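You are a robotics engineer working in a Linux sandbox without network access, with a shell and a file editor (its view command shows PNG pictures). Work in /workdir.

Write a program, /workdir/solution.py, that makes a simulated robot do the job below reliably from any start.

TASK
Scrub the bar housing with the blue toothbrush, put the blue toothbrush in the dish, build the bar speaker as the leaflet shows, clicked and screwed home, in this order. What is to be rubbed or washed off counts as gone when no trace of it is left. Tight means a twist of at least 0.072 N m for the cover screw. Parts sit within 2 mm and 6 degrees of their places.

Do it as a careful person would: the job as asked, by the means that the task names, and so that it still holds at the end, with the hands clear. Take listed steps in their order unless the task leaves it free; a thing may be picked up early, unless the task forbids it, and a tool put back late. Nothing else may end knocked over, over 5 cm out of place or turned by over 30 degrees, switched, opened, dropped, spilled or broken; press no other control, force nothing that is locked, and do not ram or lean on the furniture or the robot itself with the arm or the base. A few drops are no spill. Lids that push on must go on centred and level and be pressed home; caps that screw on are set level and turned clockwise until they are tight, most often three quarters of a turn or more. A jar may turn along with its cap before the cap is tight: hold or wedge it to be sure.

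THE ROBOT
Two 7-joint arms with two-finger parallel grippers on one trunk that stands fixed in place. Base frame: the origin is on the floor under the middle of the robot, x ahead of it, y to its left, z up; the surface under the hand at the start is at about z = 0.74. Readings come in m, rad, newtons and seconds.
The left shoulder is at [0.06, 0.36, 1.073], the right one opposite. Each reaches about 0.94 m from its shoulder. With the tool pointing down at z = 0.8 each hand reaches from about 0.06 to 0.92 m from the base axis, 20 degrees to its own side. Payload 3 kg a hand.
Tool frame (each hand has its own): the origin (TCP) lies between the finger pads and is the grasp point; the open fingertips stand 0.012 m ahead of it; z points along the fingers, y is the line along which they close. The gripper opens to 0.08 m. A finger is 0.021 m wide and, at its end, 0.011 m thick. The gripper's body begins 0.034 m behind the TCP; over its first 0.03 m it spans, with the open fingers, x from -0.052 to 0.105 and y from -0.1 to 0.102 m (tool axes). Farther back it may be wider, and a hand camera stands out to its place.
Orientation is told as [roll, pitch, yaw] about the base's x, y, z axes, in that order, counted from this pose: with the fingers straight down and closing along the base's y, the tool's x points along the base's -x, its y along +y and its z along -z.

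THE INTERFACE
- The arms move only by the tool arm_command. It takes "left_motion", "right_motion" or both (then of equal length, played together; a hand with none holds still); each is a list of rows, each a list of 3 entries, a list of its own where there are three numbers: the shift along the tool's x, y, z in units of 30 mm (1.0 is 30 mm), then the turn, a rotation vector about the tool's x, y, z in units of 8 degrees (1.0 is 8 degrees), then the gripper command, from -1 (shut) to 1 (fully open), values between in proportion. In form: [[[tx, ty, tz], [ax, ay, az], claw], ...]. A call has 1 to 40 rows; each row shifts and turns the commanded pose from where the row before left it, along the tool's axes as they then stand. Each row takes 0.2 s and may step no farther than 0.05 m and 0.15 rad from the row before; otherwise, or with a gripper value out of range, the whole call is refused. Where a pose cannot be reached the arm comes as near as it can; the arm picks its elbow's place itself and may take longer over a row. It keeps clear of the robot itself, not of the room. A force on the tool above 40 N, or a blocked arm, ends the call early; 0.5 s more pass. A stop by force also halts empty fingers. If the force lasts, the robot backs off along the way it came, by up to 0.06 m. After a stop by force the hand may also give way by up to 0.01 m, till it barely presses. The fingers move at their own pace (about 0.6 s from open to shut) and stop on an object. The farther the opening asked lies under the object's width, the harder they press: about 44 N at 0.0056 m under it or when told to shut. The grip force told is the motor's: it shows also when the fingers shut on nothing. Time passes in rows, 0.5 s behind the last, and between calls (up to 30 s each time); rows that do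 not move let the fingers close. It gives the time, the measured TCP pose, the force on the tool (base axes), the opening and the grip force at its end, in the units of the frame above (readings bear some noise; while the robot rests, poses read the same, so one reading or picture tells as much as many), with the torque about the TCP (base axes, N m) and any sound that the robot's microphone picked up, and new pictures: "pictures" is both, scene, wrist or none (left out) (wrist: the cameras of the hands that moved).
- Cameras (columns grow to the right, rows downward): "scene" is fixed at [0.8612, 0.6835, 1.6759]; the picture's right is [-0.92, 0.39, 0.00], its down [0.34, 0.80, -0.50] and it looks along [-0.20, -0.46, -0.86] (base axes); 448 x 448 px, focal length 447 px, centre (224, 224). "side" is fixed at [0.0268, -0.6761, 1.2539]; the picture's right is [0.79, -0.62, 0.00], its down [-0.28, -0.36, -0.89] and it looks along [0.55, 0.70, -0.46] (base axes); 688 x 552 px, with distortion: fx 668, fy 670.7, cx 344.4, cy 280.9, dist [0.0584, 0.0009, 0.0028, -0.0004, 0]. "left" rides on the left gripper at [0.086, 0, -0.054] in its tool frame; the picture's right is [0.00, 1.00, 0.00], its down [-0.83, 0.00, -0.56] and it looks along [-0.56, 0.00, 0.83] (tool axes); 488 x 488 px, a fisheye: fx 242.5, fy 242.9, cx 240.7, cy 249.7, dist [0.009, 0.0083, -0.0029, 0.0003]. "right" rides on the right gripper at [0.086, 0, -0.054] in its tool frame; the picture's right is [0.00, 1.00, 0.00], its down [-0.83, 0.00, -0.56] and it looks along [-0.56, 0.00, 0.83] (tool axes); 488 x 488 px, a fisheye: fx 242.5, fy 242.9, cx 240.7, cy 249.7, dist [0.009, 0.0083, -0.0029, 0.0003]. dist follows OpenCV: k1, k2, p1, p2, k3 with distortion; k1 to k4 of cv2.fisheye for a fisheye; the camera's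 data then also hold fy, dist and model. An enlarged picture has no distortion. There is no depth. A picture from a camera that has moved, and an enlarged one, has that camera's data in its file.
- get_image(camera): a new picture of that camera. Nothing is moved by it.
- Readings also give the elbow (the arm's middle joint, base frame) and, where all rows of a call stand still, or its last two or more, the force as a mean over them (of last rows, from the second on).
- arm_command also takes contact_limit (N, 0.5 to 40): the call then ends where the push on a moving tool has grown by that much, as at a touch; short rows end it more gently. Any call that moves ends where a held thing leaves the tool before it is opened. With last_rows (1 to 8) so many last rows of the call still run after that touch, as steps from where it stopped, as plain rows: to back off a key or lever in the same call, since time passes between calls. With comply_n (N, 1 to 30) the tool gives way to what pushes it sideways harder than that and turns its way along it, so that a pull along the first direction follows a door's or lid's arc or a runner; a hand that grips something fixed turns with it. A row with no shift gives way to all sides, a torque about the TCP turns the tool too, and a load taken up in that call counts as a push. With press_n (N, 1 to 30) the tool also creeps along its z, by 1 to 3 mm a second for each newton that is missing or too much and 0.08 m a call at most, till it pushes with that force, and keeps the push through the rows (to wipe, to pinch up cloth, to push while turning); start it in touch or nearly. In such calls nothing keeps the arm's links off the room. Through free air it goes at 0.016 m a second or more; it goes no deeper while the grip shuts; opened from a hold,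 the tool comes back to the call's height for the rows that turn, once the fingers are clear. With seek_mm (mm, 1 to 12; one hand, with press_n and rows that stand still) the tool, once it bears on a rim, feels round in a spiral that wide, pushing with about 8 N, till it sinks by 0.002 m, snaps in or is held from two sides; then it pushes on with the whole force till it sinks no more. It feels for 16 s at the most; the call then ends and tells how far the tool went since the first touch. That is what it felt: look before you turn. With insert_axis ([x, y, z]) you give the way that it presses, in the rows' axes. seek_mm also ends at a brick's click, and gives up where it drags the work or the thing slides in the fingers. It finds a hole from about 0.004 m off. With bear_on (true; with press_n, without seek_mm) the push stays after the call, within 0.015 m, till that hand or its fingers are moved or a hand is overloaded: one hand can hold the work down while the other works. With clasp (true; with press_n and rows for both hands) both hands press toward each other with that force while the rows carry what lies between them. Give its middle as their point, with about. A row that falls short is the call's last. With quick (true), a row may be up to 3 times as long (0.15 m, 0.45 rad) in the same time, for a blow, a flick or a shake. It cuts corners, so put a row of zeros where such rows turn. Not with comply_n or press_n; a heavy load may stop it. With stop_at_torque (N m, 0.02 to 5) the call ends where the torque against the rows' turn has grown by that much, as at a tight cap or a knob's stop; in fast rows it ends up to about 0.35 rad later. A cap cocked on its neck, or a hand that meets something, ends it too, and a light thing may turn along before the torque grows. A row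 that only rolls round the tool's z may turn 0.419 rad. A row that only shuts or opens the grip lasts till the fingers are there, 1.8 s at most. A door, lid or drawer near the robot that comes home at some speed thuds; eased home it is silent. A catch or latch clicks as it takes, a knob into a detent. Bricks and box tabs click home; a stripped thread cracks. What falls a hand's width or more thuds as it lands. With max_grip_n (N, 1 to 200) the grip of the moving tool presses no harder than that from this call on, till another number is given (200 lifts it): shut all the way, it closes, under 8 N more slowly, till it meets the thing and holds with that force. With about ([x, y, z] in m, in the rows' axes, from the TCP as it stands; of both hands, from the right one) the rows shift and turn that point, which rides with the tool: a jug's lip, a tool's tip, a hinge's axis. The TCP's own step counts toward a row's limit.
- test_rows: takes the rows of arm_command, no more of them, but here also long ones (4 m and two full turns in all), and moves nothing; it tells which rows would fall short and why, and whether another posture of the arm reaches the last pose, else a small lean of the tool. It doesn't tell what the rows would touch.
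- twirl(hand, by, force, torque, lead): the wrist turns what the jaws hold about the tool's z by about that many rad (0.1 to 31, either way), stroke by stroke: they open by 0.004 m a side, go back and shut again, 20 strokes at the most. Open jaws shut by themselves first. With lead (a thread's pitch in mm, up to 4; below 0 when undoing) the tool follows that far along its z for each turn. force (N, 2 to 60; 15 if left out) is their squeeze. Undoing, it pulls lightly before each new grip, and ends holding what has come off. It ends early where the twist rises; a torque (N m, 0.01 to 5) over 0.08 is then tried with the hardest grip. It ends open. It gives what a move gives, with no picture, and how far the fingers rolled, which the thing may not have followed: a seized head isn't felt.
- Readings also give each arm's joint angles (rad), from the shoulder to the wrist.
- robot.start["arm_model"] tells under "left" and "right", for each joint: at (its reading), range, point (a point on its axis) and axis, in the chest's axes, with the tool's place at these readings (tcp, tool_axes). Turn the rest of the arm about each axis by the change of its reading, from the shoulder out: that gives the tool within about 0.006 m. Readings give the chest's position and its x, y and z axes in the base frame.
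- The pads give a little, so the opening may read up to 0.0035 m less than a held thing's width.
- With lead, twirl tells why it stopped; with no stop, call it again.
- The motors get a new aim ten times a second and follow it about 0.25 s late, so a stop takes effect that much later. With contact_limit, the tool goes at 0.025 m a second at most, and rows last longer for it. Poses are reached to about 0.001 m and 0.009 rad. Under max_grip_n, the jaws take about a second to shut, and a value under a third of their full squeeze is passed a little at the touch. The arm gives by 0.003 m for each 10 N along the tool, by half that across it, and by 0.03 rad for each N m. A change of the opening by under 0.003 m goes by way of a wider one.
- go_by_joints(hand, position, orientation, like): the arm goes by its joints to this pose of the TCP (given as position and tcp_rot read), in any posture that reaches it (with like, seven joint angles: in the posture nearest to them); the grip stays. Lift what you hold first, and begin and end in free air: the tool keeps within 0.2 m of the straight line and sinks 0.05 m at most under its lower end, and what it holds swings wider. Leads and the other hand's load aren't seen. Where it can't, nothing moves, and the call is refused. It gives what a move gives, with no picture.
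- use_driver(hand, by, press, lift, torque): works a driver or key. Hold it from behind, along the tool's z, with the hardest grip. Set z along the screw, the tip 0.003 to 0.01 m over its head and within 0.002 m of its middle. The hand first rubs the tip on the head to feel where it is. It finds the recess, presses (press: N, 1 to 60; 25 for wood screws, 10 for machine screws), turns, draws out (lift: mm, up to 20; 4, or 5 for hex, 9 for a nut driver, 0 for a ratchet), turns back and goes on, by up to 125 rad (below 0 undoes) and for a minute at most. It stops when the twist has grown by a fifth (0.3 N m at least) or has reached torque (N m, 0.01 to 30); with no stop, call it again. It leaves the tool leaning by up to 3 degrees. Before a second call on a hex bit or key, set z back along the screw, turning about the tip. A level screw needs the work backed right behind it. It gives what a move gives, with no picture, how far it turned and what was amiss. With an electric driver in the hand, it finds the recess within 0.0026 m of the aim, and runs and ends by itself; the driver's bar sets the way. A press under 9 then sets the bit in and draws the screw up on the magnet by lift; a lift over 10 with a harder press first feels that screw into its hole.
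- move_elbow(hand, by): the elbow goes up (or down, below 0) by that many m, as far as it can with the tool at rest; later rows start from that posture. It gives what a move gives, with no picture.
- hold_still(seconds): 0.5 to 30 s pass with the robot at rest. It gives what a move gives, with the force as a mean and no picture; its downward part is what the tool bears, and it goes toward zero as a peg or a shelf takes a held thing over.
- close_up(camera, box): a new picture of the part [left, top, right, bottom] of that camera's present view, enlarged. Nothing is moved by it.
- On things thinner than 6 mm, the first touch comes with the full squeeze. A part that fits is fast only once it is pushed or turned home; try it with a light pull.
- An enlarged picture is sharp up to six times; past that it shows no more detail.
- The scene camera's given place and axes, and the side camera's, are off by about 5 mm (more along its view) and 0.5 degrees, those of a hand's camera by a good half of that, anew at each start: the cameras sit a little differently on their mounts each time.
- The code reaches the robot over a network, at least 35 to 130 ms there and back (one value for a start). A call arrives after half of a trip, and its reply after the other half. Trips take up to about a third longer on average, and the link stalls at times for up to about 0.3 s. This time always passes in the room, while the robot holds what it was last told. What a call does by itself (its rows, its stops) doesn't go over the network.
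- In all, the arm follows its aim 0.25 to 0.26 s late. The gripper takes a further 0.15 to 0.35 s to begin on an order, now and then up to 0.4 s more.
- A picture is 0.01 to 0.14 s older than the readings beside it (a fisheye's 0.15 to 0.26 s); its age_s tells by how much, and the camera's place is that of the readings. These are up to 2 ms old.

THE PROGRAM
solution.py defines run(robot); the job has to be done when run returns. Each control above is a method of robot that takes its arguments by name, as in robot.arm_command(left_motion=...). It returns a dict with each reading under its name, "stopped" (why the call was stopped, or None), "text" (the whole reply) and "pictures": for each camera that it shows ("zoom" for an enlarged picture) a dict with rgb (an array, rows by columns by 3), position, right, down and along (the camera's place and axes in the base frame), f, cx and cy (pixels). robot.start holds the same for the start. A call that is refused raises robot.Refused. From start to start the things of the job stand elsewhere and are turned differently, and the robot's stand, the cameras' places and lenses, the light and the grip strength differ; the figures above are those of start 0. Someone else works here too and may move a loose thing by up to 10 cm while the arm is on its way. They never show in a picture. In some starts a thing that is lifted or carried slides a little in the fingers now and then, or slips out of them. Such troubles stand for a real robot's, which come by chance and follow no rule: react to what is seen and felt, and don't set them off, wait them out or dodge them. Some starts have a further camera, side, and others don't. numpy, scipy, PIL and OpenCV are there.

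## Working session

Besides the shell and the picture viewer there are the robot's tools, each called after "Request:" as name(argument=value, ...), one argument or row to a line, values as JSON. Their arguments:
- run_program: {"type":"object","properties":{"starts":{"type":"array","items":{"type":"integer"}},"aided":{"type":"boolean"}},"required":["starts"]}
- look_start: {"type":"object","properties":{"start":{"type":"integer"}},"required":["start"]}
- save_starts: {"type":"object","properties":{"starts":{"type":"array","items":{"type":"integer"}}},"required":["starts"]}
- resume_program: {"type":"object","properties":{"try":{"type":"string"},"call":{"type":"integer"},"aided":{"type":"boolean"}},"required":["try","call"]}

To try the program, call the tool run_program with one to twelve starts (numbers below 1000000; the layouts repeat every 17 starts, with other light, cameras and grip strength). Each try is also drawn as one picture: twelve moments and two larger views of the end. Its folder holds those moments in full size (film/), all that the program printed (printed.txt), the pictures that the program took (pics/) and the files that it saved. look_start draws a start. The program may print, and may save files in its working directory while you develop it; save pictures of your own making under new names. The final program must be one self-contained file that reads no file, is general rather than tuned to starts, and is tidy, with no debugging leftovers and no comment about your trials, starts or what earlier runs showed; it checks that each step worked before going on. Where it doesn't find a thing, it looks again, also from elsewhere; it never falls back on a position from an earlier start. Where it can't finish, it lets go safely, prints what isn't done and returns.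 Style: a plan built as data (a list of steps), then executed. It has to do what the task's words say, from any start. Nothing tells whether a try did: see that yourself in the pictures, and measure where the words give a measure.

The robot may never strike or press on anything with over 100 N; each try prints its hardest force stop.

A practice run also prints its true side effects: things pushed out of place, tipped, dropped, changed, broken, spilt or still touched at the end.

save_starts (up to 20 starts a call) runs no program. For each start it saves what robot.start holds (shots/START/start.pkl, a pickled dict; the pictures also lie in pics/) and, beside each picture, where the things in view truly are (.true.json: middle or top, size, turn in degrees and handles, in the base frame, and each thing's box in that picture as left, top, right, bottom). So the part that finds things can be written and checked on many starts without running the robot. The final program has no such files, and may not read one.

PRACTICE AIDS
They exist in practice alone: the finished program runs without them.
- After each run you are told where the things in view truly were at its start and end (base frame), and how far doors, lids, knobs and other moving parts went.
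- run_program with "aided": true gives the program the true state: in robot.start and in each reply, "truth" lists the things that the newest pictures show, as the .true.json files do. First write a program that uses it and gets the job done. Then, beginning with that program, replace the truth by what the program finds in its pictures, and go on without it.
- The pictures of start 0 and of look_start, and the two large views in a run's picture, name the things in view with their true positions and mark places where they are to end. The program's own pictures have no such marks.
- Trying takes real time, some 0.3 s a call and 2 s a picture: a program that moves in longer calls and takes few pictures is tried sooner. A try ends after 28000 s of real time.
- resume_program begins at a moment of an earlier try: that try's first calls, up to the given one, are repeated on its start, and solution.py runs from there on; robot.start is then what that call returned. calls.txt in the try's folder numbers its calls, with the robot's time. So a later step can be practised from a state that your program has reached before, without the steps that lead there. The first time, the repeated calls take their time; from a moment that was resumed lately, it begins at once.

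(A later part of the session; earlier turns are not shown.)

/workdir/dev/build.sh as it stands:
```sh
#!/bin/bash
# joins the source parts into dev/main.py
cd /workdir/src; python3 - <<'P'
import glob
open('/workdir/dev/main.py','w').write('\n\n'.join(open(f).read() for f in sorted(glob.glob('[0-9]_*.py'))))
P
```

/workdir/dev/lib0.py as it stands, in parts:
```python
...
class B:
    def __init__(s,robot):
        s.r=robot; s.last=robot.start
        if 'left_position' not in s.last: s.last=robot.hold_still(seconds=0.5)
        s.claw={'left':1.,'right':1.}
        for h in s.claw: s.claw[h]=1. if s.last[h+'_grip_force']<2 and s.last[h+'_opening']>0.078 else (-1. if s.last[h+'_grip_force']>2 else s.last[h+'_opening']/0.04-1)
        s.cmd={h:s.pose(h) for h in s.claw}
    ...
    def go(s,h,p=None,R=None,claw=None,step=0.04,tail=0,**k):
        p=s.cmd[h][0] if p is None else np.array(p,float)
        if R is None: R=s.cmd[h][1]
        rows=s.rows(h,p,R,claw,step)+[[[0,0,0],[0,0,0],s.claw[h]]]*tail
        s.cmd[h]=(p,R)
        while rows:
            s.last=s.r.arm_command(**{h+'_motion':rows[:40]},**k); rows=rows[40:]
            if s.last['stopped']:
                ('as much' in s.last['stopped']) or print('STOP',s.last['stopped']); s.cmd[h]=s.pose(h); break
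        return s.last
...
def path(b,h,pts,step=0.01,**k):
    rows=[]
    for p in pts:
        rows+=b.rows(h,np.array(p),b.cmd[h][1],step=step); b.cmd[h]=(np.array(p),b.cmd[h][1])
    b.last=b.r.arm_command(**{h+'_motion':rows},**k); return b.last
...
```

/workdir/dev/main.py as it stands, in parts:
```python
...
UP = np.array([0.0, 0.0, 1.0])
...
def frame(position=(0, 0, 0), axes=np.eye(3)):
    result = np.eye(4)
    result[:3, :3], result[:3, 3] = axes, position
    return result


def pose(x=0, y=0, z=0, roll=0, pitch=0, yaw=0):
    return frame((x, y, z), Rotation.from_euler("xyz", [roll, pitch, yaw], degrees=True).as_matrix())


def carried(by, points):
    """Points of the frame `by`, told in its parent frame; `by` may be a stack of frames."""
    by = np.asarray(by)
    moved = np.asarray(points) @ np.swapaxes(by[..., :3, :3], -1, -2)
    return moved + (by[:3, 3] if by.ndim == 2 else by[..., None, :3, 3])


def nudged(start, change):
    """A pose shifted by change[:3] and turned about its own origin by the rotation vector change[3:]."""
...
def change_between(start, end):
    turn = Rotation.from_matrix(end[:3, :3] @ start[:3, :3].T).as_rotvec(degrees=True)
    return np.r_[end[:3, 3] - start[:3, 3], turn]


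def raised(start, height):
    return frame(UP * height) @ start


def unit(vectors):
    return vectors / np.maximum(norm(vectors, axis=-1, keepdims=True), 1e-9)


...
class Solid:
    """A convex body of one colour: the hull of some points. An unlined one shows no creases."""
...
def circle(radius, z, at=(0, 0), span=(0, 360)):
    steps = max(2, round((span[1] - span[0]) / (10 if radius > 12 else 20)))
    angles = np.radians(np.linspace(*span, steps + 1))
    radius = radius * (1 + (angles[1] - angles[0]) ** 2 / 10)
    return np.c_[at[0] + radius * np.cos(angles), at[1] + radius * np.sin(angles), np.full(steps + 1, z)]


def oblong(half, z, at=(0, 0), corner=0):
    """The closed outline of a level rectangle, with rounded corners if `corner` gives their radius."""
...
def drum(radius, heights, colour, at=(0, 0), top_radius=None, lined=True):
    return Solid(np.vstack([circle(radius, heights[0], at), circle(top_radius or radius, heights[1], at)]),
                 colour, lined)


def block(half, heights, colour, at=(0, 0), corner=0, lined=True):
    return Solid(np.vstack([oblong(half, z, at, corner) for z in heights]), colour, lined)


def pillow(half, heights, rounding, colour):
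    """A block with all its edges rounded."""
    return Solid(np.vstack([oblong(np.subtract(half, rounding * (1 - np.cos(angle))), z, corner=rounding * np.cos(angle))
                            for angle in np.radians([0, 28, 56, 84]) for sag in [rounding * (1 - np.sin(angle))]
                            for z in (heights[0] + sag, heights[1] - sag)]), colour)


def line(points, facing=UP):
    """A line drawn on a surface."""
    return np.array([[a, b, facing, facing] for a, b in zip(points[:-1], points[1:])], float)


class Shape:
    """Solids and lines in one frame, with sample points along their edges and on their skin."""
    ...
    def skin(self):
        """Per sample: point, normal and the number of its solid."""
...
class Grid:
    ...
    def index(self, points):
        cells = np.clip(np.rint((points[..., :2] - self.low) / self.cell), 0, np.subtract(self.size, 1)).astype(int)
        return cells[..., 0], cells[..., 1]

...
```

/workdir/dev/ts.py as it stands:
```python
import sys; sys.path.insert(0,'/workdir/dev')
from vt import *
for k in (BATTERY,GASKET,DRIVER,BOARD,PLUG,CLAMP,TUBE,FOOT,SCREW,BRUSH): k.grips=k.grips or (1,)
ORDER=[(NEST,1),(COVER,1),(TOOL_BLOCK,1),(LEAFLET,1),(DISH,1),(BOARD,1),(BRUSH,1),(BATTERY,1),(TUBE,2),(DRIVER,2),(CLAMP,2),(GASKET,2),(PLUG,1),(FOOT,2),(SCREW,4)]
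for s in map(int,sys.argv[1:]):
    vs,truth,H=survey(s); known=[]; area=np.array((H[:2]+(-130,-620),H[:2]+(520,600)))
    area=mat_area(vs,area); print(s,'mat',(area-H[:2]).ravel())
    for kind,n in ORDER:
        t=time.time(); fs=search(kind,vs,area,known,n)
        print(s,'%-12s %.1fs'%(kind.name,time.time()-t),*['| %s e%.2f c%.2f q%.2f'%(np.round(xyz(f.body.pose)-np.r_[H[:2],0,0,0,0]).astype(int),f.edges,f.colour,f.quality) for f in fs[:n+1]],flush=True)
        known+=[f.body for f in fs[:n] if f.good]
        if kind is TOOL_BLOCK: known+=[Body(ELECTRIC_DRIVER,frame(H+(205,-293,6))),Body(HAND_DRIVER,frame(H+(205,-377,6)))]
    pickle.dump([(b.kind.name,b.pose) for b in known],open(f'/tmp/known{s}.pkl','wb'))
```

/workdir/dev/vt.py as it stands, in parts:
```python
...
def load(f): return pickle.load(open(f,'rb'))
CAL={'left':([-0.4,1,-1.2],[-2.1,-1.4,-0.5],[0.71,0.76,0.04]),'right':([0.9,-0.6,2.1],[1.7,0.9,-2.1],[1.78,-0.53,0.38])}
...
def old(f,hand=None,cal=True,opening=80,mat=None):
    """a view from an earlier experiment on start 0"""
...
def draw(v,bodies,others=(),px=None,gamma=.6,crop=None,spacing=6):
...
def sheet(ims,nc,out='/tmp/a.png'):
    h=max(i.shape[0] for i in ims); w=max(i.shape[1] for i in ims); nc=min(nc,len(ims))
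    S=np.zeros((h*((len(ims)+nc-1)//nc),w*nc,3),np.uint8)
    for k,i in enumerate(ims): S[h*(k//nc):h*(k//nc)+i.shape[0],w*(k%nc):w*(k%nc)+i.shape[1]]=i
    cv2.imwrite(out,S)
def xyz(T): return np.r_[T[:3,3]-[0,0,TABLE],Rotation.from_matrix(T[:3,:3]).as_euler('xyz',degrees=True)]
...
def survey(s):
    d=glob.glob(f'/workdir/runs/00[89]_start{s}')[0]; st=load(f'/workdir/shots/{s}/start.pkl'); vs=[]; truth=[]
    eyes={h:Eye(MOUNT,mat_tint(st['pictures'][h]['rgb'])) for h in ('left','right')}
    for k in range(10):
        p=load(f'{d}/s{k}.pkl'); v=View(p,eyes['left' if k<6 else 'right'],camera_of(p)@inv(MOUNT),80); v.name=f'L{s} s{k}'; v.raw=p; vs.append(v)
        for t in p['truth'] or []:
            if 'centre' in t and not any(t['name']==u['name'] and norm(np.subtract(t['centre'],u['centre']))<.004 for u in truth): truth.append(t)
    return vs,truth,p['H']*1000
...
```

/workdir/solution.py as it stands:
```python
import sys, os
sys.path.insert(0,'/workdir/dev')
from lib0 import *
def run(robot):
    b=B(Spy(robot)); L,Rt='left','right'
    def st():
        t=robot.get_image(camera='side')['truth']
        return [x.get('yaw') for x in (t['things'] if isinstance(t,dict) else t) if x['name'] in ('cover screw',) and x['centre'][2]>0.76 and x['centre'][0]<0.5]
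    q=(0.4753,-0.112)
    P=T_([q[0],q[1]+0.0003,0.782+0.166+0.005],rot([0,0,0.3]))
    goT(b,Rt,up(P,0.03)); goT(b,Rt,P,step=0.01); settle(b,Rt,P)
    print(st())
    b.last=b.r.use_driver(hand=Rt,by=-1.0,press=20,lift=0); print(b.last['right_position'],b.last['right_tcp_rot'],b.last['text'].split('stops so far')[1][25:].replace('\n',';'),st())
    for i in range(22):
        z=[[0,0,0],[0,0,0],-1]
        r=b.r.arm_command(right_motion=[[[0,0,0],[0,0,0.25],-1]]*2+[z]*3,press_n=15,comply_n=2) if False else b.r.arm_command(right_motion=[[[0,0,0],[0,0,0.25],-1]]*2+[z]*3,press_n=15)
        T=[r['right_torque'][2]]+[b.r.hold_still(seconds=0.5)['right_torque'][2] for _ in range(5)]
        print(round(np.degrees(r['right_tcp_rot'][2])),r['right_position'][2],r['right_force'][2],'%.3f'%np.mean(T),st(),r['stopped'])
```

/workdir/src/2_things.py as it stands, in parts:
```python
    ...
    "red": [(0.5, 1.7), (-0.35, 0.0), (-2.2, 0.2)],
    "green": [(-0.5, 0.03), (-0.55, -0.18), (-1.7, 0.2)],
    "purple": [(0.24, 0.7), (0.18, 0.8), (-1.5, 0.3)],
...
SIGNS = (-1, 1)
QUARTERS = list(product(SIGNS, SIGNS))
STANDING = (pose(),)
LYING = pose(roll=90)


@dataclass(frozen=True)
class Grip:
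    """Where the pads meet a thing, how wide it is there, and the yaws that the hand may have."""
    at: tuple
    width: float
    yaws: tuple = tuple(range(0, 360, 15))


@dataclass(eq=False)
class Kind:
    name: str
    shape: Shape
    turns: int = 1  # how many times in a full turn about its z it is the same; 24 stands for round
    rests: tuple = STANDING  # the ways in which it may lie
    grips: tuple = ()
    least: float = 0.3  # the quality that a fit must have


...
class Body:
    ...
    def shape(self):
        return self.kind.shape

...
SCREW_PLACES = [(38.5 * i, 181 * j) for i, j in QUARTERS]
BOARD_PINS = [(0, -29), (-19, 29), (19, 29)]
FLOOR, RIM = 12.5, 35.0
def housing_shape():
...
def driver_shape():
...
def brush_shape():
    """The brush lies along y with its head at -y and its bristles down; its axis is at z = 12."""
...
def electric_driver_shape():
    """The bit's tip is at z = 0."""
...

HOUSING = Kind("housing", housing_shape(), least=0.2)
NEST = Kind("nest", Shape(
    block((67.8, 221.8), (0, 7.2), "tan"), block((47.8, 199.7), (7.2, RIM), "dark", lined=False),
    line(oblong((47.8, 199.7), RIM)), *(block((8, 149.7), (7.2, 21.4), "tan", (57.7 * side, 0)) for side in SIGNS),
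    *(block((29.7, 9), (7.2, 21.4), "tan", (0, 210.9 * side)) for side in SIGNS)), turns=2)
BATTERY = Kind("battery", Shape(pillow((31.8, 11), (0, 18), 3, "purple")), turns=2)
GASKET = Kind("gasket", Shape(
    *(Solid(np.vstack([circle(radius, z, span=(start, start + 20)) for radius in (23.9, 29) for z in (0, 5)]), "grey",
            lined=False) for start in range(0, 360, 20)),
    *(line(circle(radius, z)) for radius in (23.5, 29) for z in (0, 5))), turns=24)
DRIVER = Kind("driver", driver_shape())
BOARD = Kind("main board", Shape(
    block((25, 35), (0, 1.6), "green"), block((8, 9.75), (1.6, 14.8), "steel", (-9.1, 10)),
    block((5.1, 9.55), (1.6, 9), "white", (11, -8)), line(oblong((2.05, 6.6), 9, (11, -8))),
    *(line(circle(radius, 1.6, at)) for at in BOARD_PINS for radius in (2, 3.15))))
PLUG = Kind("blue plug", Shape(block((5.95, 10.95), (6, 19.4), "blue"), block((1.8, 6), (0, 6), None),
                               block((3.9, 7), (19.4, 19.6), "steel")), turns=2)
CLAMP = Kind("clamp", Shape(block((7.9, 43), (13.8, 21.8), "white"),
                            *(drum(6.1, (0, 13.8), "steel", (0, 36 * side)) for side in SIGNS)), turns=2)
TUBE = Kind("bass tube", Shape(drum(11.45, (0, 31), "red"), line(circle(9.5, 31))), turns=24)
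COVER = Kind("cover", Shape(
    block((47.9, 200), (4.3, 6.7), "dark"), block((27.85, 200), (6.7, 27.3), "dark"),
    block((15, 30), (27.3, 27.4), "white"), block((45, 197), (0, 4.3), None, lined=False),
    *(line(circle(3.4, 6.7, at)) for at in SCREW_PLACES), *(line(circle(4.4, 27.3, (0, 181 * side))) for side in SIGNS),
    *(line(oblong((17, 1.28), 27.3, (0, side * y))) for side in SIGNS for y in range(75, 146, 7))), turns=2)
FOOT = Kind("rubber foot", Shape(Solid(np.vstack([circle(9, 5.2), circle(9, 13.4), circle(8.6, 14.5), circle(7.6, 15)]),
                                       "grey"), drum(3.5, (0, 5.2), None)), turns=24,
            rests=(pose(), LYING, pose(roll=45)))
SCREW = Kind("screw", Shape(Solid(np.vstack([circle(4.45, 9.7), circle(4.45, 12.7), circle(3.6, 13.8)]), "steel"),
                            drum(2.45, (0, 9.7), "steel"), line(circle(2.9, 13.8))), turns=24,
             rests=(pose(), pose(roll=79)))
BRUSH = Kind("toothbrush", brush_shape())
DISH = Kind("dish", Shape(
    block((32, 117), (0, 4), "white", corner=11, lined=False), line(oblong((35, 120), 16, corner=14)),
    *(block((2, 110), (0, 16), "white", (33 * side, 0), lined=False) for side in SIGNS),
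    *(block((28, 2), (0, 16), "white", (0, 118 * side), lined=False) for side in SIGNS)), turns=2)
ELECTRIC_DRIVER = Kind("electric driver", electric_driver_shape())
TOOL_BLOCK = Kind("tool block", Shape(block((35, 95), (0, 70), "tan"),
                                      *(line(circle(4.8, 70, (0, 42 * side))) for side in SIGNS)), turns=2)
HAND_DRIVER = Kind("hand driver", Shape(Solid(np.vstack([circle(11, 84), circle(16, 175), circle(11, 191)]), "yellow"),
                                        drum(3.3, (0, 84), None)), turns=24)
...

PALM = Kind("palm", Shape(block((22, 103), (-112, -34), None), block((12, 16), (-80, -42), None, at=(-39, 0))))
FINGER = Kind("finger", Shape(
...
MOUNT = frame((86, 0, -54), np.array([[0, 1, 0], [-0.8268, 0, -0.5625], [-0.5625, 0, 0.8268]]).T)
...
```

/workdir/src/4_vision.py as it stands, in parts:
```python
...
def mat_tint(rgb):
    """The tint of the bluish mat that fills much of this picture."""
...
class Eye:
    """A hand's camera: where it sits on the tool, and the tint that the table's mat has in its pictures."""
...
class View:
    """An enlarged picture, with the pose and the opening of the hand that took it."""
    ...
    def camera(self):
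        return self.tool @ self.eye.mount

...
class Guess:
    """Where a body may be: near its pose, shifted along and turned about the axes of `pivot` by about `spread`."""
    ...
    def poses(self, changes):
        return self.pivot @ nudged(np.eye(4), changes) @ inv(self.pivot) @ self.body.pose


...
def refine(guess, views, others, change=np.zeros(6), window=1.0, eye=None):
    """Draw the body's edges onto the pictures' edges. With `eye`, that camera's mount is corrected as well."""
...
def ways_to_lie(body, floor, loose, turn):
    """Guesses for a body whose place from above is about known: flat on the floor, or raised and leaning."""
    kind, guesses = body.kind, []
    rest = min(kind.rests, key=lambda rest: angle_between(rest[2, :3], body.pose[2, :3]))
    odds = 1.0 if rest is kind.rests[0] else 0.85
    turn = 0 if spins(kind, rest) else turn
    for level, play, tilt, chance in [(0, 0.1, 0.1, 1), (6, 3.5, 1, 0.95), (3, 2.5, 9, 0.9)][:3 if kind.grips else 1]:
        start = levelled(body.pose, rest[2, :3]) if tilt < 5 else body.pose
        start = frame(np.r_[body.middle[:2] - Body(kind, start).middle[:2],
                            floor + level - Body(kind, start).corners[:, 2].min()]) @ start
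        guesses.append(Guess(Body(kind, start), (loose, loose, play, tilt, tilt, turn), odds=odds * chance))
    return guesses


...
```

```bash
cd /workdir; grep -v "^   e" runs/020_start0/printed.txt | tail -12 | cut -c1-200; sed -n 1,60p runs/020_start0/solution.py; for r in 026 027 028; do echo == $r;  grep -v "^   e" runs/${r}_start0/printed.txt | cut -c1-150 | head -40; done
```

```text
   E [0.6 0.7 0.2] [ 2. -5.  7.]
  grip [479.7 368.5 760.4] F [0.1, 0.0, -0.7] o 0.0568 44.1 
   E [ 0.3  0.4 -0.1] [ 0.  0. -4.]
STOP stopped in row 12 (left hand): the force on the tool changed by as much as was asked; the commanded pose now lies on the row's line, as far along as the tool got
  target z 763.5 [514.3 188.1 770.9] F [0.8, -0.1, 1.2] o 0.0568 44.1 TOUCH
  open [514.3 188.1 770.9] F [0.7, -0.3, 0.7] o 0.0619 0.2 
   E [-0.3  0.2  0.6] [ 0.  0. -6.]
  grip [484.5 463.4 759.9] F [-0.4, -0.5, -0.4] o 0.0566 44.1 
   E [0.1 0.  0.2] [-2. -4. -1.]
STOP stopped in row 11 (left hand): the force on the tool changed by as much as was asked; the commanded pose now lies on the row's line, as far along as the tool got
  target z 763.5 [515.7 -48.5 771.2] F [0.2, -0.6, 0.8] o 0.0566 44.4 TOUCH
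  open [515.8 -48.5 771.2] F [-0.5, 0.6, -0.1] o 0.0616 0.1 
import sys, os
sys.path.insert(0,'/workdir/dev')
from lib0 import *
def run(robot):
    b=B(robot); L,Rt='left','right'
    b.go(L,[0.5,0.35,1.0])
    # battery: x along its length
    G=GG(-16,0,21)
    pick(b,Rt,T_([0.554,-0.242,0.74],E_(y=72.2))@G,0.04)
    P=HT(0,56,12.5)@G
    travel(b,Rt,up(P,0.012)); settle(b,Rt,up(P,0.012),verbose=True)
    still(b,Rt,H0+[0,0.056,0.02],0.1,'s0')
    short(down(b,Rt,0.015,step=0.002,contact_limit=3),Rt,'target z %.1f'%(P[2,3]*1000))
    press(b,Rt,5); press(b,Rt,15)
    b.go(Rt,claw=claw(0.026)); short(b.last,Rt,'open')
    down(b,Rt,-0.08); still(b,Rt,H0+[0,0.056,0.02],0.1,'s1')
    b.go(Rt,[0.45,-0.25,1.0])
    for k,(p,y) in enumerate((([0.4802,0.3692,0.7496],118),([0.484,0.463,0.7496],-118))):
        G=GG(0,0,11,yaw=-90)
        pick(b,L,T_(p)@G,0.075)
        P=HT(0,y,12.5)@G
        travel(b,L,up(P,0.035)); settle(b,L,up(P,0.035),verbose=True)
        short(down(b,L,0.037,step=0.003,contact_limit=3),L,'target z %.1f'%(P[2,3]*1000))
        still(b,L,H0+[0,y/1000,0.02],0.1,f's{2+2*k}')
        b.go(L,claw=claw(0.0615)); short(b.last,L,'open')
        down(b,L,-0.08); still(b,L,H0+[0,y/1000,0.02],0.1,f's{3+2*k}')
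== 026
Traceback (most recent call last):
  File "solution.py", line 10, in run
    pick(b,Rt,T_([*p,0.74])@G,0.026)
    ~~~~^^^^^^^^^^^^^^^^^^^^^^^^^^^^
  File "/workdir/dev/lib0.py", line 124, in pick
    travel(b,h,up(P,0.03),z,claw=claw(w)); goT(b,h,P,step=0.015); settle(b,h,P,verbose=True); b.go(h,claw=-1,**k); short(b.last,h,'grip')
    ~~~~~~^^^^^^^^^^^^^^^^^^^^^^^^^^^^^^^
  File "/workdir/dev/lib0.py", line 150, in travel
    assert np.linalg.norm(b.pose(h)[0]-e)<0.01, b.last['text']
           ^^^^^^^^^^^^^^^^^^^^^^^^^^^^^^^^^^^
AssertionError: time_s: 514.0
left_position: [0.5002, 0.4005, 0.9476]
left_tcp_rot: [-0.007, 0.0, 0.001]
left_force: [1.4, -0.1, 0.0]
left_torque: [0.01, 0.05, -0.02]
left_opening: 0.0697
left_grip_force: 0.0
left_joint angles: [0.003, -0.119, -0.098, 2.564, -0.007, 0.696, -0.086]
left_elbow: [0.1043, 0.3683, 1.3955]
right_position: [0.475, -0.3632, 0.9376]
right_tcp_rot: [-0.058, -0.007, -0.001]
right_force: [0.0, -0.4, -0.1]
right_torque: [-0.01, 0.02, -0.01]
right_opening: 0.0266
right_grip_force: 0.0
right_joint angles: [0.206, -0.178, -0.209, 2.66, -0.154, 0.653, 0.126]
right_elbow: [0.0861, -0.3718, 1.3962]
right joints allow a turn about the tool's z of: [1.92, -3.84]
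chest position: [0.0002, 0.0001, 1.073]
chest axes: [[1.0, -0.0001, -0.0002], [0.0001, 1.0, -0.0001], [0.0002, 0.0001, 1.0]]
stops so far: 2, the hardest at 40 N
== 027
resync (array([ 0.4, -0.1, -0.1]), array([2.9755, 7.0105, 6.9895]))
   E [-0.2 -0.1  0.7] [ 5. -2. -3.]
  grip [ 482.1 -374.3  757.4] F [-0.8, -0.7, 0.1] o 0.0163 44.3 
  f0 target z 811.4 [ 514.1 -111.9  813.2] F [-0.3, -0.6, 0.4] o 0.0163 44.9 TOUCH
  press5 [ 514.6 -111.7  810.5] F [-1.9, -1.2, 4.6] o 0.0163 43.8 
  press10 [ 515.  -111.5  810.4] F [-2.7, -2.5, 9.8] o 0.0163 43.8 
  press20 [ 515.1 -111.4  810.4] F [-6.5, -3.7, 19.8] o 0.0163 43.8 
  unload from [-5.7 -3.  19.9] [ 514.5 -111.8  810.5] F [1.6, 0.4, 4.5] o 0.0163 44.3 
  tug [ 513.8 -112.1  812.3] F [0.6, 0.0, -0.1] o 0.0163 44.2 
  back [ 513.8 -111.7  810.5] F [-0.9, -0.4, 0.3] o 0.0163 43.6 TOUCH
   E [-0.8 -0.1  0.6] [2. 7. 0.]
  grip [ 526.8 -361.8  757.4] F [-0.2, 0.4, -0.2] o 0.0162 43.7 
STOP stopped in row 16 (left hand): the force on the tool passed its limit at 58 N (the readings are from after the stop) (hand on the other arm); the
Traceback (most recent call last):
  File "solution.py", line 12, in run
    seat(b,Rt,HT(0,y,53.4)@G,f'f{k}',hover=0.008,forces=(5,10,20)); tug(b,Rt)
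    ~~~~^^^^^^^^^^^^^^^^^^^^^^^^^^^^^^^^^^^^^^^^^^^^^^^^^^^^^^^^^^
  File "/workdir/dev/lib0.py", line 134, in seat
    travel(b,h,up(P,hover)); settle(b,h,up(P,hover))
    ~~~~~~^^^^^^^^^^^^^^^^^
  File "/workdir/dev/lib0.py", line 150, in travel
    assert np.linalg.norm(b.pose(h)[0]-e)<0.01, b.last['text']
           ^^^^^^^^^^^^^^^^^^^^^^^^^^^^^^^^^^^
AssertionError: time_s: 570.0
left_position: [0.5012, 0.4198, 0.9491]
left_tcp_rot: [-0.049, -0.005, 0.044]
left_force: [-0.1, 2.5, -1.1]
left_torque: [-0.22, 0.01, -0.05]
left_opening: 0.0692
left_grip_force: 0.1
left_joint angles: [-0.012, -0.115, -0.131, 2.553, 0.051, 0.703, -0.136]
left_elbow: [0.1018, 0.3721, 1.3959]
right_position: [0.5185, 0.2177, 0.8965]
right_tcp_rot: [0.063, -0.002, -0.004]
right_force: [-0.7, 3.0, -0.4]
right_torque: [-0.2, -0.05, 0.0]
== 028
  f1 target z 811.4 [513.7 249.8 816.9] F [-0.3, -0.8, 0.5] o 0.0162 43.6 TOUCH
  press5 [514.1 250.2 816.8] F [-1.3, -0.3, 3.2] o 0.0162 43.6 
   SOUND heard: snap
  press10 [514.6 250.6 811.4] F [-2.8, -3.0, 10.6] o 0.0162 44.1  heard: snap
  unload from [-2.4 -2.9 10.7] [514.1 250.  811.4] F [-0.5, -1.4, 4.7] o 0.0162 44.3 
   E [0.3 0.5 0.2] [-2.  8. -0.]
  grip [ 527.1 -409.3  760.9] F [0.6, 0.1, 0.1] o 0.0078 32.2 
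  s0 target z 795.5 [ 472.6 -112.3  793.8] F [0.3, -0.4, 0.4] o 0.0077 32.2 TOUCH
  press3 [ 472.6 -112.2  793.8] F [-0.8, 0.0, 3.1] o 0.0077 31.8 
  unload from [-0.1 -0.5  2. ] [ 472.6 -112.2  793.8] F [0.9, 0.9, -0.2] o 0.0077 31.3 
   E [ 0.1  0.2 -0.1] [-4. -2. -2.]
  grip [ 524.  -315.4  761.2] F [0.3, -0.5, 0.1] o 0.0077 28.9 
  s1 target z 795.5 [ 556.  -112.3  794. ] F [0.0, -0.9, -0.1] o 0.0079 29.1 TOUCH
  press3 [ 556.  -112.3  794. ] F [-0.4, -0.4, 3.0] o 0.0079 29.7 
  unload from [-0.7 -0.7  2.5] [ 556.  -112.3  794. ] F [-0.7, 0.4, 0.3] o 0.0079 29.4 
```

```bash
cd /workdir; for r in 018 019; do echo == $r; cat runs/${r}_start0/solution.py | tail -n +4; cut -c1-200 runs/${r}_start0/printed.txt | head -30; done; echo; tail -n +4 runs/030_start0/solution.py | head -40
```

```text
== 018
def run(robot):
    b=B(robot); L,Rt='left','right'
    Tb=T_([0.76,0.229,0.7615],E_(y=-90))
    G=T_([-0.022,0,0.0025],E_(p=-20)@R0)
    P=Tb@G
    b.go(L,P[:3,3]+[0,0,0.1],P[:3,:3],claw=claw(0.03))
    goT(b,L,P); b.go(L,claw=-1); brief(b.last,L)
    b.go(L,P[:3,3]+[0,0,0.1])
    tip=np.array([0.093,0,-0.0125,1])
    def scrubpose(x,y,z,th=35):
        T=T_([0,0,0],E_(p=th)); T[:3,3]=np.array([0.515+x,0.07+y,0.7525+z])-(T@tip)[:3]; return T@G
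    def look(n):
        goT(b,L,scrubpose(0,-0.055,0.06)); goT(b,L,scrubpose(0.1,0.0,0.07)); still(b,L,[0.515,0.015,0.7525],0.1,n); goT(b,L,scrubpose(0,-0.055,0.06))
    look('s0')
    for k,(d,f) in enumerate((([0,0.012,0],3),([0.015,0,0],4))):
        goT(b,L,scrubpose(0.005,-0.055,0.008))
        S=scrubpose(0.005,-0.055,-0.005)
        goT(b,L,S,step=0.002,contact_limit=2)
        ax=list(S[:3,:3].T@[0,0,-1])
        c=b.cmd[L][0]
        for j in range(2):
            path(b,L,[c+d,c-d]*8+[c],step=0.016,press_n=f,insert_axis=ax); brief(b.last,L)
        b.cmd[L]=b.pose(L)
        sidepic(b,[0.5,0.015,0.79],60,f'v{k}')
        look(f's{k+1}')
  t 8.4 [759.7 252.7 764.3] [0.002, -0.347, -1.571] F [1.1, 0.9, 1.1] T [0.02, 0.02, -0.05] o 0.0121 43.3 []
STOP stopped in row 5 (left hand): the force on the tool changed by as much as was asked; the commanded pose now lies on the row's line, as far along as the tool got
  t 26.9 [434.6  15.4 820.5] [0.002, 0.262, 0.0] F [0.0, 0.2, -0.1] T [0.03, -0.04, -0.05] o 0.0121 44.0 []
  t 33.9 [434.2  15.  805.8] [0.002, 0.26, 0.0] F [0.3, -1.5, 0.5] T [0.02, -0.06, -0.07] o 0.0122 44.0 []
  t 49.4 [434.4  15.4 790.1] [0.002, 0.26, 0.002] F [-0.5, -0.6, 1.9] T [0.0, -0.11, 0.0] o 0.0122 44.1 []
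  t 51.4 [428.   15.3 786.4] [0.014, 0.274, 0.0] F [-4.0, -0.3, 0.0] T [0.04, 0.0, -0.01] o 0.0122 44.1 ['stops so far: 1, the hardest at 47 N', 'stopped in row 6 (left hand): the force on the tool pa
== 019
def run(robot):
    b=B(robot); L,Rt='left','right'
    G=T_([-0.022,0,0.0025],E_(p=-20)@R0)
    b.go(Rt,[0.66,-0.2,1.05])
    tip=np.array([0.093,0,-0.0125,1])
    def scrubpose(x,y,z,th=35):
        T=T_([0,0,0],E_(p=th)); T[:3,3]=np.array([0.515+x,0.07+y,0.7525+z])-(T@tip)[:3]; return T@G
    goT(b,L,scrubpose(0.005,-0.055,0.06))
    goT(b,L,scrubpose(0.005,-0.055,0.008))
    still(b,Rt,[0.515,0.015,0.7525],0.1,'s0')
    S=scrubpose(0.005,-0.055,-0.005)
    goT(b,L,S,step=0.002,contact_limit=2); brief(b.last,L)
    ax=list(S[:3,:3].T@[0,0,-1])
    for k in range(7):
        c=b.cmd[L][0]; d=np.array([0.007,0,0])
        path(b,L,[c+d,c-d]*6+[c,c,c],step=0.007,press_n=(2,2,2,3,3,4,4)[k],insert_axis=ax); brief(b.last,L)
        still(b,Rt,[0.515,0.015,0.7525],0.1,f's{k+1}'); print(b.last['left_force'],b.last['left_torque'])
STOP stopped in row 4 (left hand): the force on the tool changed by as much as was asked; the commanded pose now lies on the row's line, as far along as the tool got
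  t 20.3 [433.8  16.5 834.1] [-0.002, 0.265, -0.002] F [-0.6, 0.6, 0.7] T [-0.01, 0.01, 0.01] o 0.0118 44.4 ["stopped in row 4 (left hand): the force on the tool changed by as much as was asked; the c
  t 28.7 [433.7  16.1 832.7] [-0.002, 0.261, -0.002] F [-1.0, -1.2, 2.7] T [0.03, -0.17, 0.02] o 0.0118 44.3 []
[-0.3, 0.2, 0.5] [0.02, -0.1, 0.02]
  t 39.0 [433.7  17.  831.6] [-0.002, 0.263, -0.002] F [-0.2, 0.0, 1.0] T [-0.02, -0.1, 0.0] o 0.0118 44.4 []
[-0.6, 1.0, 0.5] [0.0, -0.06, 0.01]
  t 49.2 [434.6  16.5 830. ] [-0.002, 0.261, -0.002] F [-1.5, 0.8, 1.9] T [0.01, -0.17, 0.0] o 0.0118 44.0 []
[-0.8, 0.5, 2.2] [0.03, -0.22, 0.0]
  t 59.5 [434.   16.  827.2] [0.002, 0.263, -0.004] F [-1.0, 0.4, 2.8] T [-0.02, -0.16, 0.03] o 0.0118 44.0 []
[-0.8, -1.1, 2.1] [-0.03, -0.18, -0.01]
  t 69.7 [434.3  16.9 824.6] [0.0, 0.263, -0.004] F [-1.1, -0.3, 2.3] T [0.0, -0.19, -0.04] o 0.0118 44.2 []
[0.1, -1.1, 2.6] [-0.02, -0.24, -0.03]
  t 80.0 [434.4  16.2 820. ] [0.002, 0.262, -0.004] F [-1.8, 0.0, 3.9] T [0.04, -0.3, -0.01] o 0.0118 43.9 []
[-0.6, 0.4, 3.3] [0.0, -0.26, -0.05]
  t 90.3 [434.5  16.3 814.9] [0.002, 0.262, -0.002] F [-0.5, 0.6, 3.2] T [0.02, -0.26, 0.01] o 0.0118 44.2 []
[-0.1, 0.2, 2.7] [0.02, -0.29, 0.02]

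def run(robot):
    b=B(Spy(robot)); L,Rt='left','right'
    for k,q in enumerate([(0.4753,-0.112),(0.5523,-0.112)]):
        P=T_([q[0]-0.0017,q[1]-0.0003,0.9915],R0)
        b.cmd[Rt]=b.pose(Rt); goT(b,Rt,up(P,0.04)); goT(b,Rt,P,step=0.01); settle(b,Rt,P,verbose=True)
        sidepic(b,[*q,0.785],50,f'a{k}0')
        for j in range(2):
            b.last=robot.use_driver(hand=Rt,by=60,press=10,torque=0.1); short(b.last,Rt); print(b.last['text'].split('chest axes')[1][60:], [k for k in b.last if not k.startswith(('left','right'))])
            sidepic(b,[*q,0.785],50,f'a{k}{j+1}')
            print([x for x in true(b,'cover screw','side') if x['centre'][2]>0.76])
            break
        b.cmd[Rt]=b.pose(Rt); down(b,Rt,-0.04)
        sidepic(b,[*q,0.785],50,f'a{k}3')
```

```bash
cd /workdir; python3 - <<'E'
p='src/2_things.py'; s=open(p).read()
s=s.replace('"green": [(-0.5, 0.03), (-0.55, -0.18), (-1.7, 0.2)]','"green": [(-0.7, 0.0), (-0.66, -0.2), (-1.7, 0.2)]')
a=s.index('@dataclass(frozen=True)\nclass Grip'); b=s.index('@dataclass(eq=False)\nclass Kind')
s=s[:a]+'''@dataclass(frozen=True)
class Grip:
    """How the pads take a thing from above: over which points, with which yaws, and how far down, best first."""
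    tops: tuple
    width: float
    yaws: tuple
    bites: tuple
    tilts: tuple = (0, 10, -10, 20, -20, 30, -30, 38, -38, 45, -45, 51, -51)
    force: float = 200


'''+s[b:]
s=s.replace("    grips: tuple = ()\n","    grip: Grip = None\n")
s=s.replace('''STANDING = (pose(),)
LYING = pose(roll=90)
''','''STANDING = (pose(),)
LYING = pose(roll=90)
ALONG_X, ALONG_Y, ANY_YAW = (90, 270), (0, 180), tuple(range(0, 360, 15))
''')
a=s.index('HOUSING = Kind('); b=s.index('PALM = Kind(')
s=s[:a]+'''HOUSING = Kind("housing", housing_shape(), least=0.2)
NEST = Kind("nest", Shape(
    block((67.8, 221.8), (0, 7.2), "tan"), *(block((8, 149.7), (7.2, 21.4), "tan", (57.7 * side, 0)) for side in SIGNS),
    *(block((29.7, 9), (7.2, 21.4), "tan", (0, 210.9 * side)) for side in SIGNS)))
FULL_NEST = Kind("housing in its nest", Shape(
    *NEST.shape.solids, block((47.8, 199.7), (7.2, RIM), "dark", lined=False), line(oblong((47.8, 199.7), RIM))), 2)
BATTERY = Kind("battery", Shape(pillow((31.8, 11), (0, 18), 3, "purple")), 2,
               Grip([(x, 0, 15) for x in (0, 16, -16, 22, -22)], 22, ALONG_Y, (8, 6, 4)))
GASKET = Kind("gasket", Shape(
    *(Solid(np.vstack([circle(radius, z, span=(start, start + 20)) for radius in (23.9, 29) for z in (0, 5)]), "grey",
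            lined=False) for start in range(0, 360, 20)),
    *(line(circle(radius, z)) for radius in (23.5, 29) for z in (0, 5))), 24, Grip([(0, 0, 5)], 58, ANY_YAW, (4.2,)))
DRIVER = Kind("driver", driver_shape(), 1, Grip([(0, 0, 22.8)], 36, ANY_YAW, (8, 6)))
BOARD = Kind("main board", Shape(
    block((25, 35), (0, 1.6), "green"), block((8, 9.75), (1.6, 14.8), "steel", (-9.1, 10)),
    block((5.1, 9.55), (1.6, 9), "white", (11, -8)), line(oblong((2.05, 6.6), 9, (11, -8))),
    *(line(circle(radius, 1.6, at)) for at in BOARD_PINS for radius in (2, 3.15))), 1,
    Grip([(-9.1, 13, 14.8), (-9.1, 10, 14.8)], 16, ALONG_X, (9, 6.5, 4.5)))
PLUG = Kind("blue plug", Shape(block((5.95, 10.95), (6, 19.4), "blue"), block((1.8, 6), (0, 6), None),
                               block((3.9, 7), (19.4, 19.6), None)), 2, Grip([(0, 0, 19.4)], 22, ALONG_Y, (10, 7)))
CLAMP = Kind("clamp", Shape(block((7.9, 43), (13.8, 21.8), "white"),
                            *(drum(6.1, (0, 13.8), "steel", (0, 36 * side)) for side in SIGNS)), 2,
             Grip([(0, y, 21.8) for y in (0, 15, -15)], 16, ALONG_X, (7, 5)))
TUBE = Kind("bass tube", Shape(drum(11.45, (0, 31), "red"), line(circle(9.5, 31))), 24,
            Grip([(0, 0, 31)], 23, ANY_YAW, (12, 8)))
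COVER = Kind("cover", Shape(
    block((47.9, 200), (4.3, 6.7), "dark"), block((27.85, 200), (6.7, 27.3), "dark"),
    block((15, 30), (27.3, 27.4), "white"), block((45, 197), (0, 4.3), None, lined=False),
    *(line(circle(3.4, 6.7, at)) for at in SCREW_PLACES), *(line(circle(4.4, 27.3, (0, 181 * side))) for side in SIGNS),
    *(line(oblong((17, 1.28), 27.3, (0, side * y))) for side in SIGNS for y in range(75, 146, 7))), 2,
    Grip([(0, 0, 27.3)], 55.7, ALONG_X, (15, 11)))
FOOT = Kind("rubber foot", Shape(
    Solid(np.vstack([circle(9, 5.2), circle(9, 13.4), circle(8.6, 14.5), circle(7.6, 15)]), "grey"),
    drum(3.5, (0, 5.2), None)), 24, Grip([(0, 0, 14.5)], 18, ANY_YAW, (7.5, 5.5, 3.5)),
    rests=(pose(), LYING, pose(roll=45)))
SCREW = Kind("screw", Shape(Solid(np.vstack([circle(4.45, 9.7), circle(4.45, 12.7), circle(3.6, 13.8)]), "steel"),
                            drum(2.45, (0, 9.7), "steel"), line(circle(2.9, 13.8))), 24,
             Grip([(0, 0, 13.8)], 9, ANY_YAW, (5, 3.8), force=20), rests=(pose(), pose(roll=79)))
BRUSH = Kind("toothbrush", brush_shape(), 1, Grip([(0, 22, 16)], 12.5, (270,), (13.5, 10), tilts=(-20,)))
DISH = Kind("dish", Shape(
    block((32, 117), (0, 4), "white", corner=11, lined=False), line(oblong((35, 120), 16, corner=14)),
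    *(block((2, 110), (0, 16), "white", (33 * side, 0), lined=False) for side in SIGNS),
    *(block((28, 2), (0, 16), "white", (0, 118 * side), lined=False) for side in SIGNS)), 2)
ELECTRIC_DRIVER = Kind("electric driver", electric_driver_shape(), 1,
                       Grip([(0, 0, 215)], 41.3, ALONG_Y, (28,), tilts=(0,)))
TOOL_BLOCK = Kind("tool block", Shape(block((35, 95), (0, 70), "tan"),
                                      *(line(circle(4.8, 70, (0, 42 * side))) for side in SIGNS)), 2)
HAND_DRIVER = Kind("hand driver", Shape(Solid(np.vstack([circle(11, 84), circle(16, 175), circle(11, 191)]), "yellow"),
                                        drum(3.3, (0, 84), None)), 24)
LEAFLET = Kind("leaflet", Shape(Solid([(x, 210 * side, z) for side in SIGNS
                                       for x, z in [(0, 0), (150, 287), (150, 286), (0.5, 0)]], "white")), least=0.2)

'''+s[b:]
s=s.replace('''    rests: tuple = STANDING  # the ways in which it may lie
    grip: Grip = None
''','''    grip: Grip = None
    rests: tuple = STANDING  # the ways in which it may lie
''')
open(p,'w').write(s)
p='src/4_vision.py'; s=open(p).read()
s=s.replace("kind.grips","kind.grip")
open(p,'w').write(s)
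s=open('dev/ts.py').read()
s=s.replace("for k in (BATTERY,GASKET,DRIVER,BOARD,PLUG,CLAMP,TUBE,FOOT,SCREW,BRUSH): k.grips=k.grips or (1,)\n","").replace("(NEST,1)","(FULL_NEST,1)")
open('dev/ts.py','w').write(s)
E
cat > src/5_arms.py <<'E'
# ---------------------------------------------------------------------------------------------------------------------
# The arms

DOWN = pose(pitch=180)
UPPER_ARM, FOREARM, REACH = 327, 392.5, 712
FLANGE, WRIST = 207, 88  # from the TCP back along the tool, and from there across to the wrist


class Setback(Exception):
    """Something went otherwise than planned; the step may be tried again."""


def box_skin(low, high, spacing):
    axes = [np.linspace(a, b, int(np.ceil((b - a) / spacing)) + 1) for a, b in zip(low, high)]
    points = np.stack(np.meshgrid(*axes), -1).reshape(-1, 3)
    return points[((points == low) | (points == high)).any(1)]


FINGER_SKIN = np.vstack([box_skin((-9, 0, -4), (9, 12, 12), 2.3), box_skin((-10.5, 0, -34), (10.5, 25, -4), 3.5)])
HAND_SKIN = np.vstack([box_skin((-22, -103, -112), (22, 103, -34), 12), box_skin((-51, -16, -80), (-27, 16, -42), 12),
                       box_skin((75, -18, -84), (111, 18, -47), 12), box_skin((22, -10, -100), (80, 10, -65), 20),
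                       box_skin((10, -75, -160), (75, -10, -115), 22),
                       *(circle(44, z) for z in range(-210, -100, 25))])
FOREARM_BALL = np.vstack([circle(58, 0), circle(50, -29), circle(29, -50)[::2], [(0, 0, -58)]])


def fingers(opening):
    finger = FINGER_SKIN + (0, opening / 2, 0)
    return np.vstack([finger, finger * (1, -1, 1)])


class Arm:
    """One arm with its camera. `load` is the body that it holds, and `hold` that body's pose in the tool's frame."""

    def __init__(self, robot, name):
        start = robot.start
        chest = frame(1000 * np.array(start["chest position"]), np.transpose(start["chest axes"]))
        self.robot, self.name, self.reading = robot, name, start
        self.shoulder = carried(chest, 1000 * np.array(start["arm_model"][name]["point"][0]))
        self.lens = {key: start["pictures"][name][key] for key in ("f", "cx", "cy")}
        self.eye = Eye(MOUNT, mat_tint(start["pictures"][name]["rgb"]))
        self.claw, self.load, self.hold = 1.0, None, None

    def read(self, what):
        return np.array(self.reading[f"{self.name}_{what}"])

    @property
    def tool(self):
        return frame(1000 * self.read("position"), Rotation.from_euler("xyz", self.read("tcp_rot")).as_matrix()) @ DOWN

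    @property
    def opening(self):
        return 1000 * float(self.read("opening"))

    def posture(self, tools):
        """For each tool pose, with the elbow up: the wrist, the elbow, and the turn of the last joint."""
        along = tools[..., :3, 2]
        flange, elbow = tools[..., :3, 3] - FLANGE * along, self.shoulder
        for _ in range(3):
            outward = unit(np.cross(along, np.cross(flange - elbow, along)))
            wrist = flange - WRIST * outward
            span, ahead = norm(wrist - self.shoulder, axis=-1, keepdims=True), unit(wrist - self.shoulder)
            foot = np.clip((span ** 2 + UPPER_ARM ** 2 - FOREARM ** 2) / (2 * span), -UPPER_ARM, UPPER_ARM)
            elbow = self.shoulder + foot * ahead + np.sqrt(UPPER_ARM ** 2 - foot ** 2) * unit(UP - ahead * ahead[..., 2:])
        twist = np.degrees(np.arctan2(*(-(outward * tools[..., :3, axis]).sum(-1) for axis in (1, 0))))
        return wrist, elbow, (twist + 225) % 360 - 225

    def strain(self, tools):
        """What each tool pose costs in reach and in the last joint's turn; infinite where the arm cannot take it."""
        wrist, _, twist = self.posture(tools)
        spare = REACH - norm(wrist - self.shoulder, axis=-1)
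        cost = np.maximum(25 - spare, 0) / 8 + np.maximum(np.abs(twist + 45) - 130, 0) / 10
        return np.where((spare > 0) & (np.abs(twist + 45) < 154), cost, np.inf)

    def bulk(self, tools):
        """Points on the hand's body, the camera, the wrist and the forearm, for each tool pose."""
        wrist, elbow, _ = self.posture(tools)
        centres = wrist[..., None, :] + (elbow - wrist)[..., None, :] * np.linspace(0, 0.6, 7)[:, None]
        forearm = (centres[..., None, :] + FOREARM_BALL).reshape(tools.shape[:-2] + (-1, 3))
        return np.concatenate([carried(tools, HAND_SKIN), forearm], axis=-2)

    def tips(self, tools):
        """Points on the fingers and on what they hold, for each tool pose."""
        held = [carried(self.hold, np.vstack([self.load.shape.skin[0], self.load.shape.corners]))] if self.load else []
        return carried(tools, np.vstack([fingers(self.opening), *held]))

    def way_to(self, goal):
        """Closely spaced poses from here to the goal; the hand turns the way round that its last joint allows."""
        ends = np.array([self.tool, goal])
        swings = np.array([Rotation.align_vectors([end[:3, 2]], [-UP])[0].as_rotvec(degrees=True) for end in ends])
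        level = Rotation.from_rotvec(-swings, degrees=True).as_matrix() @ ends[:, :3, :3]
        yaws, twists = np.degrees(np.arctan2(-level[:, 0, 1], level[:, 1, 1])), self.posture(ends)[2]
        yaws[1] -= 360 * np.round((np.diff(yaws) - np.diff(twists))[0] / 360)
        stops = np.c_[ends[:, :3, 3], swings, yaws]
        count = int(np.abs(np.diff(stops, axis=0) / (25, 25, 25, 5, 5, 5, 7)).max()) + 2
        return np.array([nudged(pose(yaw=stop[6]) @ DOWN, stop[:6]) for stop in np.linspace(*stops, count)])

    def call(self, control, **arguments):
        self.reading = getattr(self.robot, control)(**arguments)
        if self.load and (self.opening < self.load.kind.grip.width / 3 or "left the" in (self.reading["stopped"] or "")):
            lost, self.load = self.load, None
            raise Setback(f"the {lost.kind.name} slipped out of the fingers")
        if self.load:
            self.load.pose = self.tool @ self.hold

    def command(self, rows, **options):
        """Play rows of shifts and turns in the tool's axes; returns whether a touch ended them."""
        rows = [[list(np.divide(row[:3], 30)), list(np.divide(row[3:], 8)), self.claw] for row in rows]
        for first in range(0, len(rows), 40):
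            self.call("arm_command", **{f"{self.name}_motion": rows[first:first + 40]}, **options)
            stopped = self.reading["stopped"] or ""
            if "as much as was asked" in stopped or (stopped and "seek_mm" in options):
                return True
            if stopped or "out of reach" in self.reading["text"]:
                raise Setback(f"the {self.name} arm did not get through: {stopped or 'out of reach'}")
        return False

    def follow(self, poses, step=45, rest=0, **options):
        """Go through the poses in straight lines, then wait for `rest` rows."""
        rows = []
        for here, there in zip([self.tool, *poses], poses):
            change = change_between(here, there)
            count = int(max(norm(change[:3]) / step, norm(change[3:]) / 8.3)) + 1
            rows += [(change.reshape(2, 3) @ axes).ravel() / count
                     for axes in nudged(here, np.outer(np.arange(count) / count, change))[:, :3, :3]]
        return self.command(rows + [np.zeros(6)] * rest, **options)

    def rise(self, height, **options):
        return self.follow([raised(self.tool, height)], **options)

    def feel_down(self, goal, step=2, limit=3):
        """Go slowly to the goal; returns whether a touch came first."""
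        return self.follow([goal], step, contact_limit=limit)

    def settle(self, goal, points):
        """Correct the pose until these points of the tool's frame are where the goal has them."""
        pivot = frame(np.mean(points, axis=0))
        self.call("hold_still", seconds=0.5)
        for tolerance in (0.3, 0.3, 0.35, 0.4, 0.5, 0.6):
            misses = carried(goal, points) - carried(self.tool, points)
            if norm(misses * (1, 1, 0.6), axis=1).max() < tolerance:
                break
            change = change_between(self.tool @ pivot, goal @ pivot)
            self.follow([nudged(self.tool @ pivot, change * (0.85, 0.85, 0.85, 0.6, 0.6, 0.6)) @ inv(pivot)], rest=2)

    def press(self, force, poses=(), step=7, rest=8, **options):
        """Push straight down with the force, while going through the poses."""
        self.follow(poses, step, rest, press_n=force, insert_axis=list(-self.tool[2, :3]), **options)

    def ease(self):
        """Take back a push that lasts."""
        self.call("hold_still", seconds=0.5)
        force = self.read("force")
        if norm(force) > 2.5:
            self.follow([frame(force * (0.15, 0.15, 0.35)) @ self.tool])

    def open(self, width):
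        self.claw, self.load = min(width / 40 - 1, 1), None
        self.command([np.zeros(6)])

    def shut(self, force):
        self.claw = -1
        self.command([np.zeros(6)], max_grip_n=force)
        self.call("hold_still", seconds=0.5)

    def picture(self, point, size):
        """An enlarged picture, about `size` across, around the point."""
        self.call("hold_still", seconds=1.0)
        local = carried(inv(self.tool @ self.eye.mount), point)
        pixel = self.lens["f"] * np.arctan2(norm(local[:2]), local[2]) * unit(local[:2])
        half = int(np.clip(self.lens["f"] * np.arctan(size / 2 / norm(local)), 40, 150))
        u, v = np.clip(pixel + (self.lens["cx"], self.lens["cy"]), half + 1, 486 - half).astype(int).tolist()
        picture = self.robot.close_up(camera=self.name, box=[u - half, v - half, u + half, v + half])["pictures"]["zoom"]
        axes = np.transpose([picture[axis] for axis in ("right", "down", "along")]) @ MOUNT[:3, :3].T
        return View(picture, self.eye, frame(self.tool[:3, 3], Rotation.from_matrix(axes).as_matrix()), self.opening)
E
bash dev/build.sh; cat > /tmp/t1.py <<'E'
import sys; sys.path.insert(0,'/workdir/dev')
from vt import *
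fs=sorted(glob.glob('/workdir/runs/010_start0/c_*.pkl')); print([f.split('/')[-1] for f in fs])
ims=[]
for hand in ('left','right'):
    vs=[old(f,hand,cal=False) for f in fs if hand in f]; eye=vs[0].eye
    for v in vs: v.eye=eye; v.tool=frame(CAL[hand][2])@v.tool; print(xyz(v.camera),v.focal)
    H=Body(HOUSING,pose(516,69,740,yaw=.3)); t=time.time()
    for win in (3,1.5,.7):
        f=refine(Guess(H,(3,3,.3,.1,.1,1)),vs,[],window=win,eye=eye); H=f.body
        print(hand,xyz(H.pose),change_between(np.eye(4),inv(MOUNT)@eye.mount),f.edges,time.time()-t)
    print(CAL[hand][0],np.degrees(np.array(CAL[hand][1])/1000))
    ims+=[draw(v,[H],px=300) for v in vs]
sheet(ims,6)
E
OMP_NUM_THREADS=1 python3 /tmp/t1.py
```

```text
['c_left00.pkl', 'c_left01.pkl', 'c_left10.pkl', 'c_left11.pkl', 'c_left20.pkl', 'c_left21.pkl', 'c_left30.pkl', 'c_left31.pkl', 'c_right00.pkl', 'c_right01.pkl', 'c_right10.pkl', 'c_right11.pkl', 'c_right20.pkl', 'c_right21.pkl', 'c_right30.pkl', 'c_right31.pkl']
[483.71 251.26 354.34 174.58   0.07  90.  ] 1271.6
[437.01 252.26 179.74 151.52  -0.1   90.15] 588.9
[503.91 220.76 353.34 174.33  -0.26 158.8 ] 1269.8
[488.21 176.86 176.04 151.69  -0.07 158.88] 589.3
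[503.81 278.76 353.34 174.41   0.04  21.38] 1269.8
[487.41 323.86 176.84 151.67  -0.17  21.41] 593.1
[533.11 274.66 354.14 174.56   0.35 -36.08] 1271.6
[560.21 313.26 175.84 151.76   0.25 -36.21] 593.1
left [514.72  70.18  -0.38   0.01  -0.14  -0.14] [-0.75  0.89 -1.06 -0.11 -0.05  0.28] 0.6534478524969481 1.1840722560882568
left [514.6   70.16  -0.57   0.03  -0.2   -0.18] [-0.74  0.81 -0.96 -0.12 -0.05  0.31] 0.6540882581985833 1.5857923030853271
left [514.58  70.17  -0.7    0.04  -0.23  -0.19] [-0.74  0.71 -0.86 -0.14 -0.05  0.32] 0.6543706137502994 1.910221815109253
[-0.4, 1, -1.2] [-0.12 -0.08 -0.03]
[ 481.88 -112.23  352.28  174.55   -0.07   89.89] 1271.6
[ 438.28 -108.63  174.58  151.54    0.12   89.8 ] 593.5
[ 492.28 -132.53  352.28  174.22   -0.02  135.58] 1271.6
[ 464.08 -163.43  175.98  151.6    -0.23  135.85] 591.6
[493.68 -89.13 352.98 174.64  -0.05  44.4 ] 1269.8
[448.68 -41.33 212.98 151.8   -0.24  44.1 ] 762.3
[ 511.68 -142.03  352.48  174.26    0.07  176.02] 1269.8
[ 508.18 -206.43  209.48  151.28    0.14  175.89] 768.1
right [513.93  70.2    0.56  -0.05  -0.08   0.4 ] [ 0.65 -1.16  1.43 -0.01  0.06 -0.3 ] 0.6046046478609476 0.7549252510070801
right [513.85  70.27   0.56  -0.1   -0.12   0.41] [ 0.79 -0.99  1.23  0.03  0.04 -0.33] 0.6052038602819553 1.0940189361572266
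right [513.81  70.27   0.5   -0.13  -0.14   0.42] [ 0.81 -0.94  1.16  0.05  0.03 -0.36] 0.6052158708112089 1.3948640823364258
[0.9, -0.6, 2.1] [ 0.1   0.05 -0.12]
```

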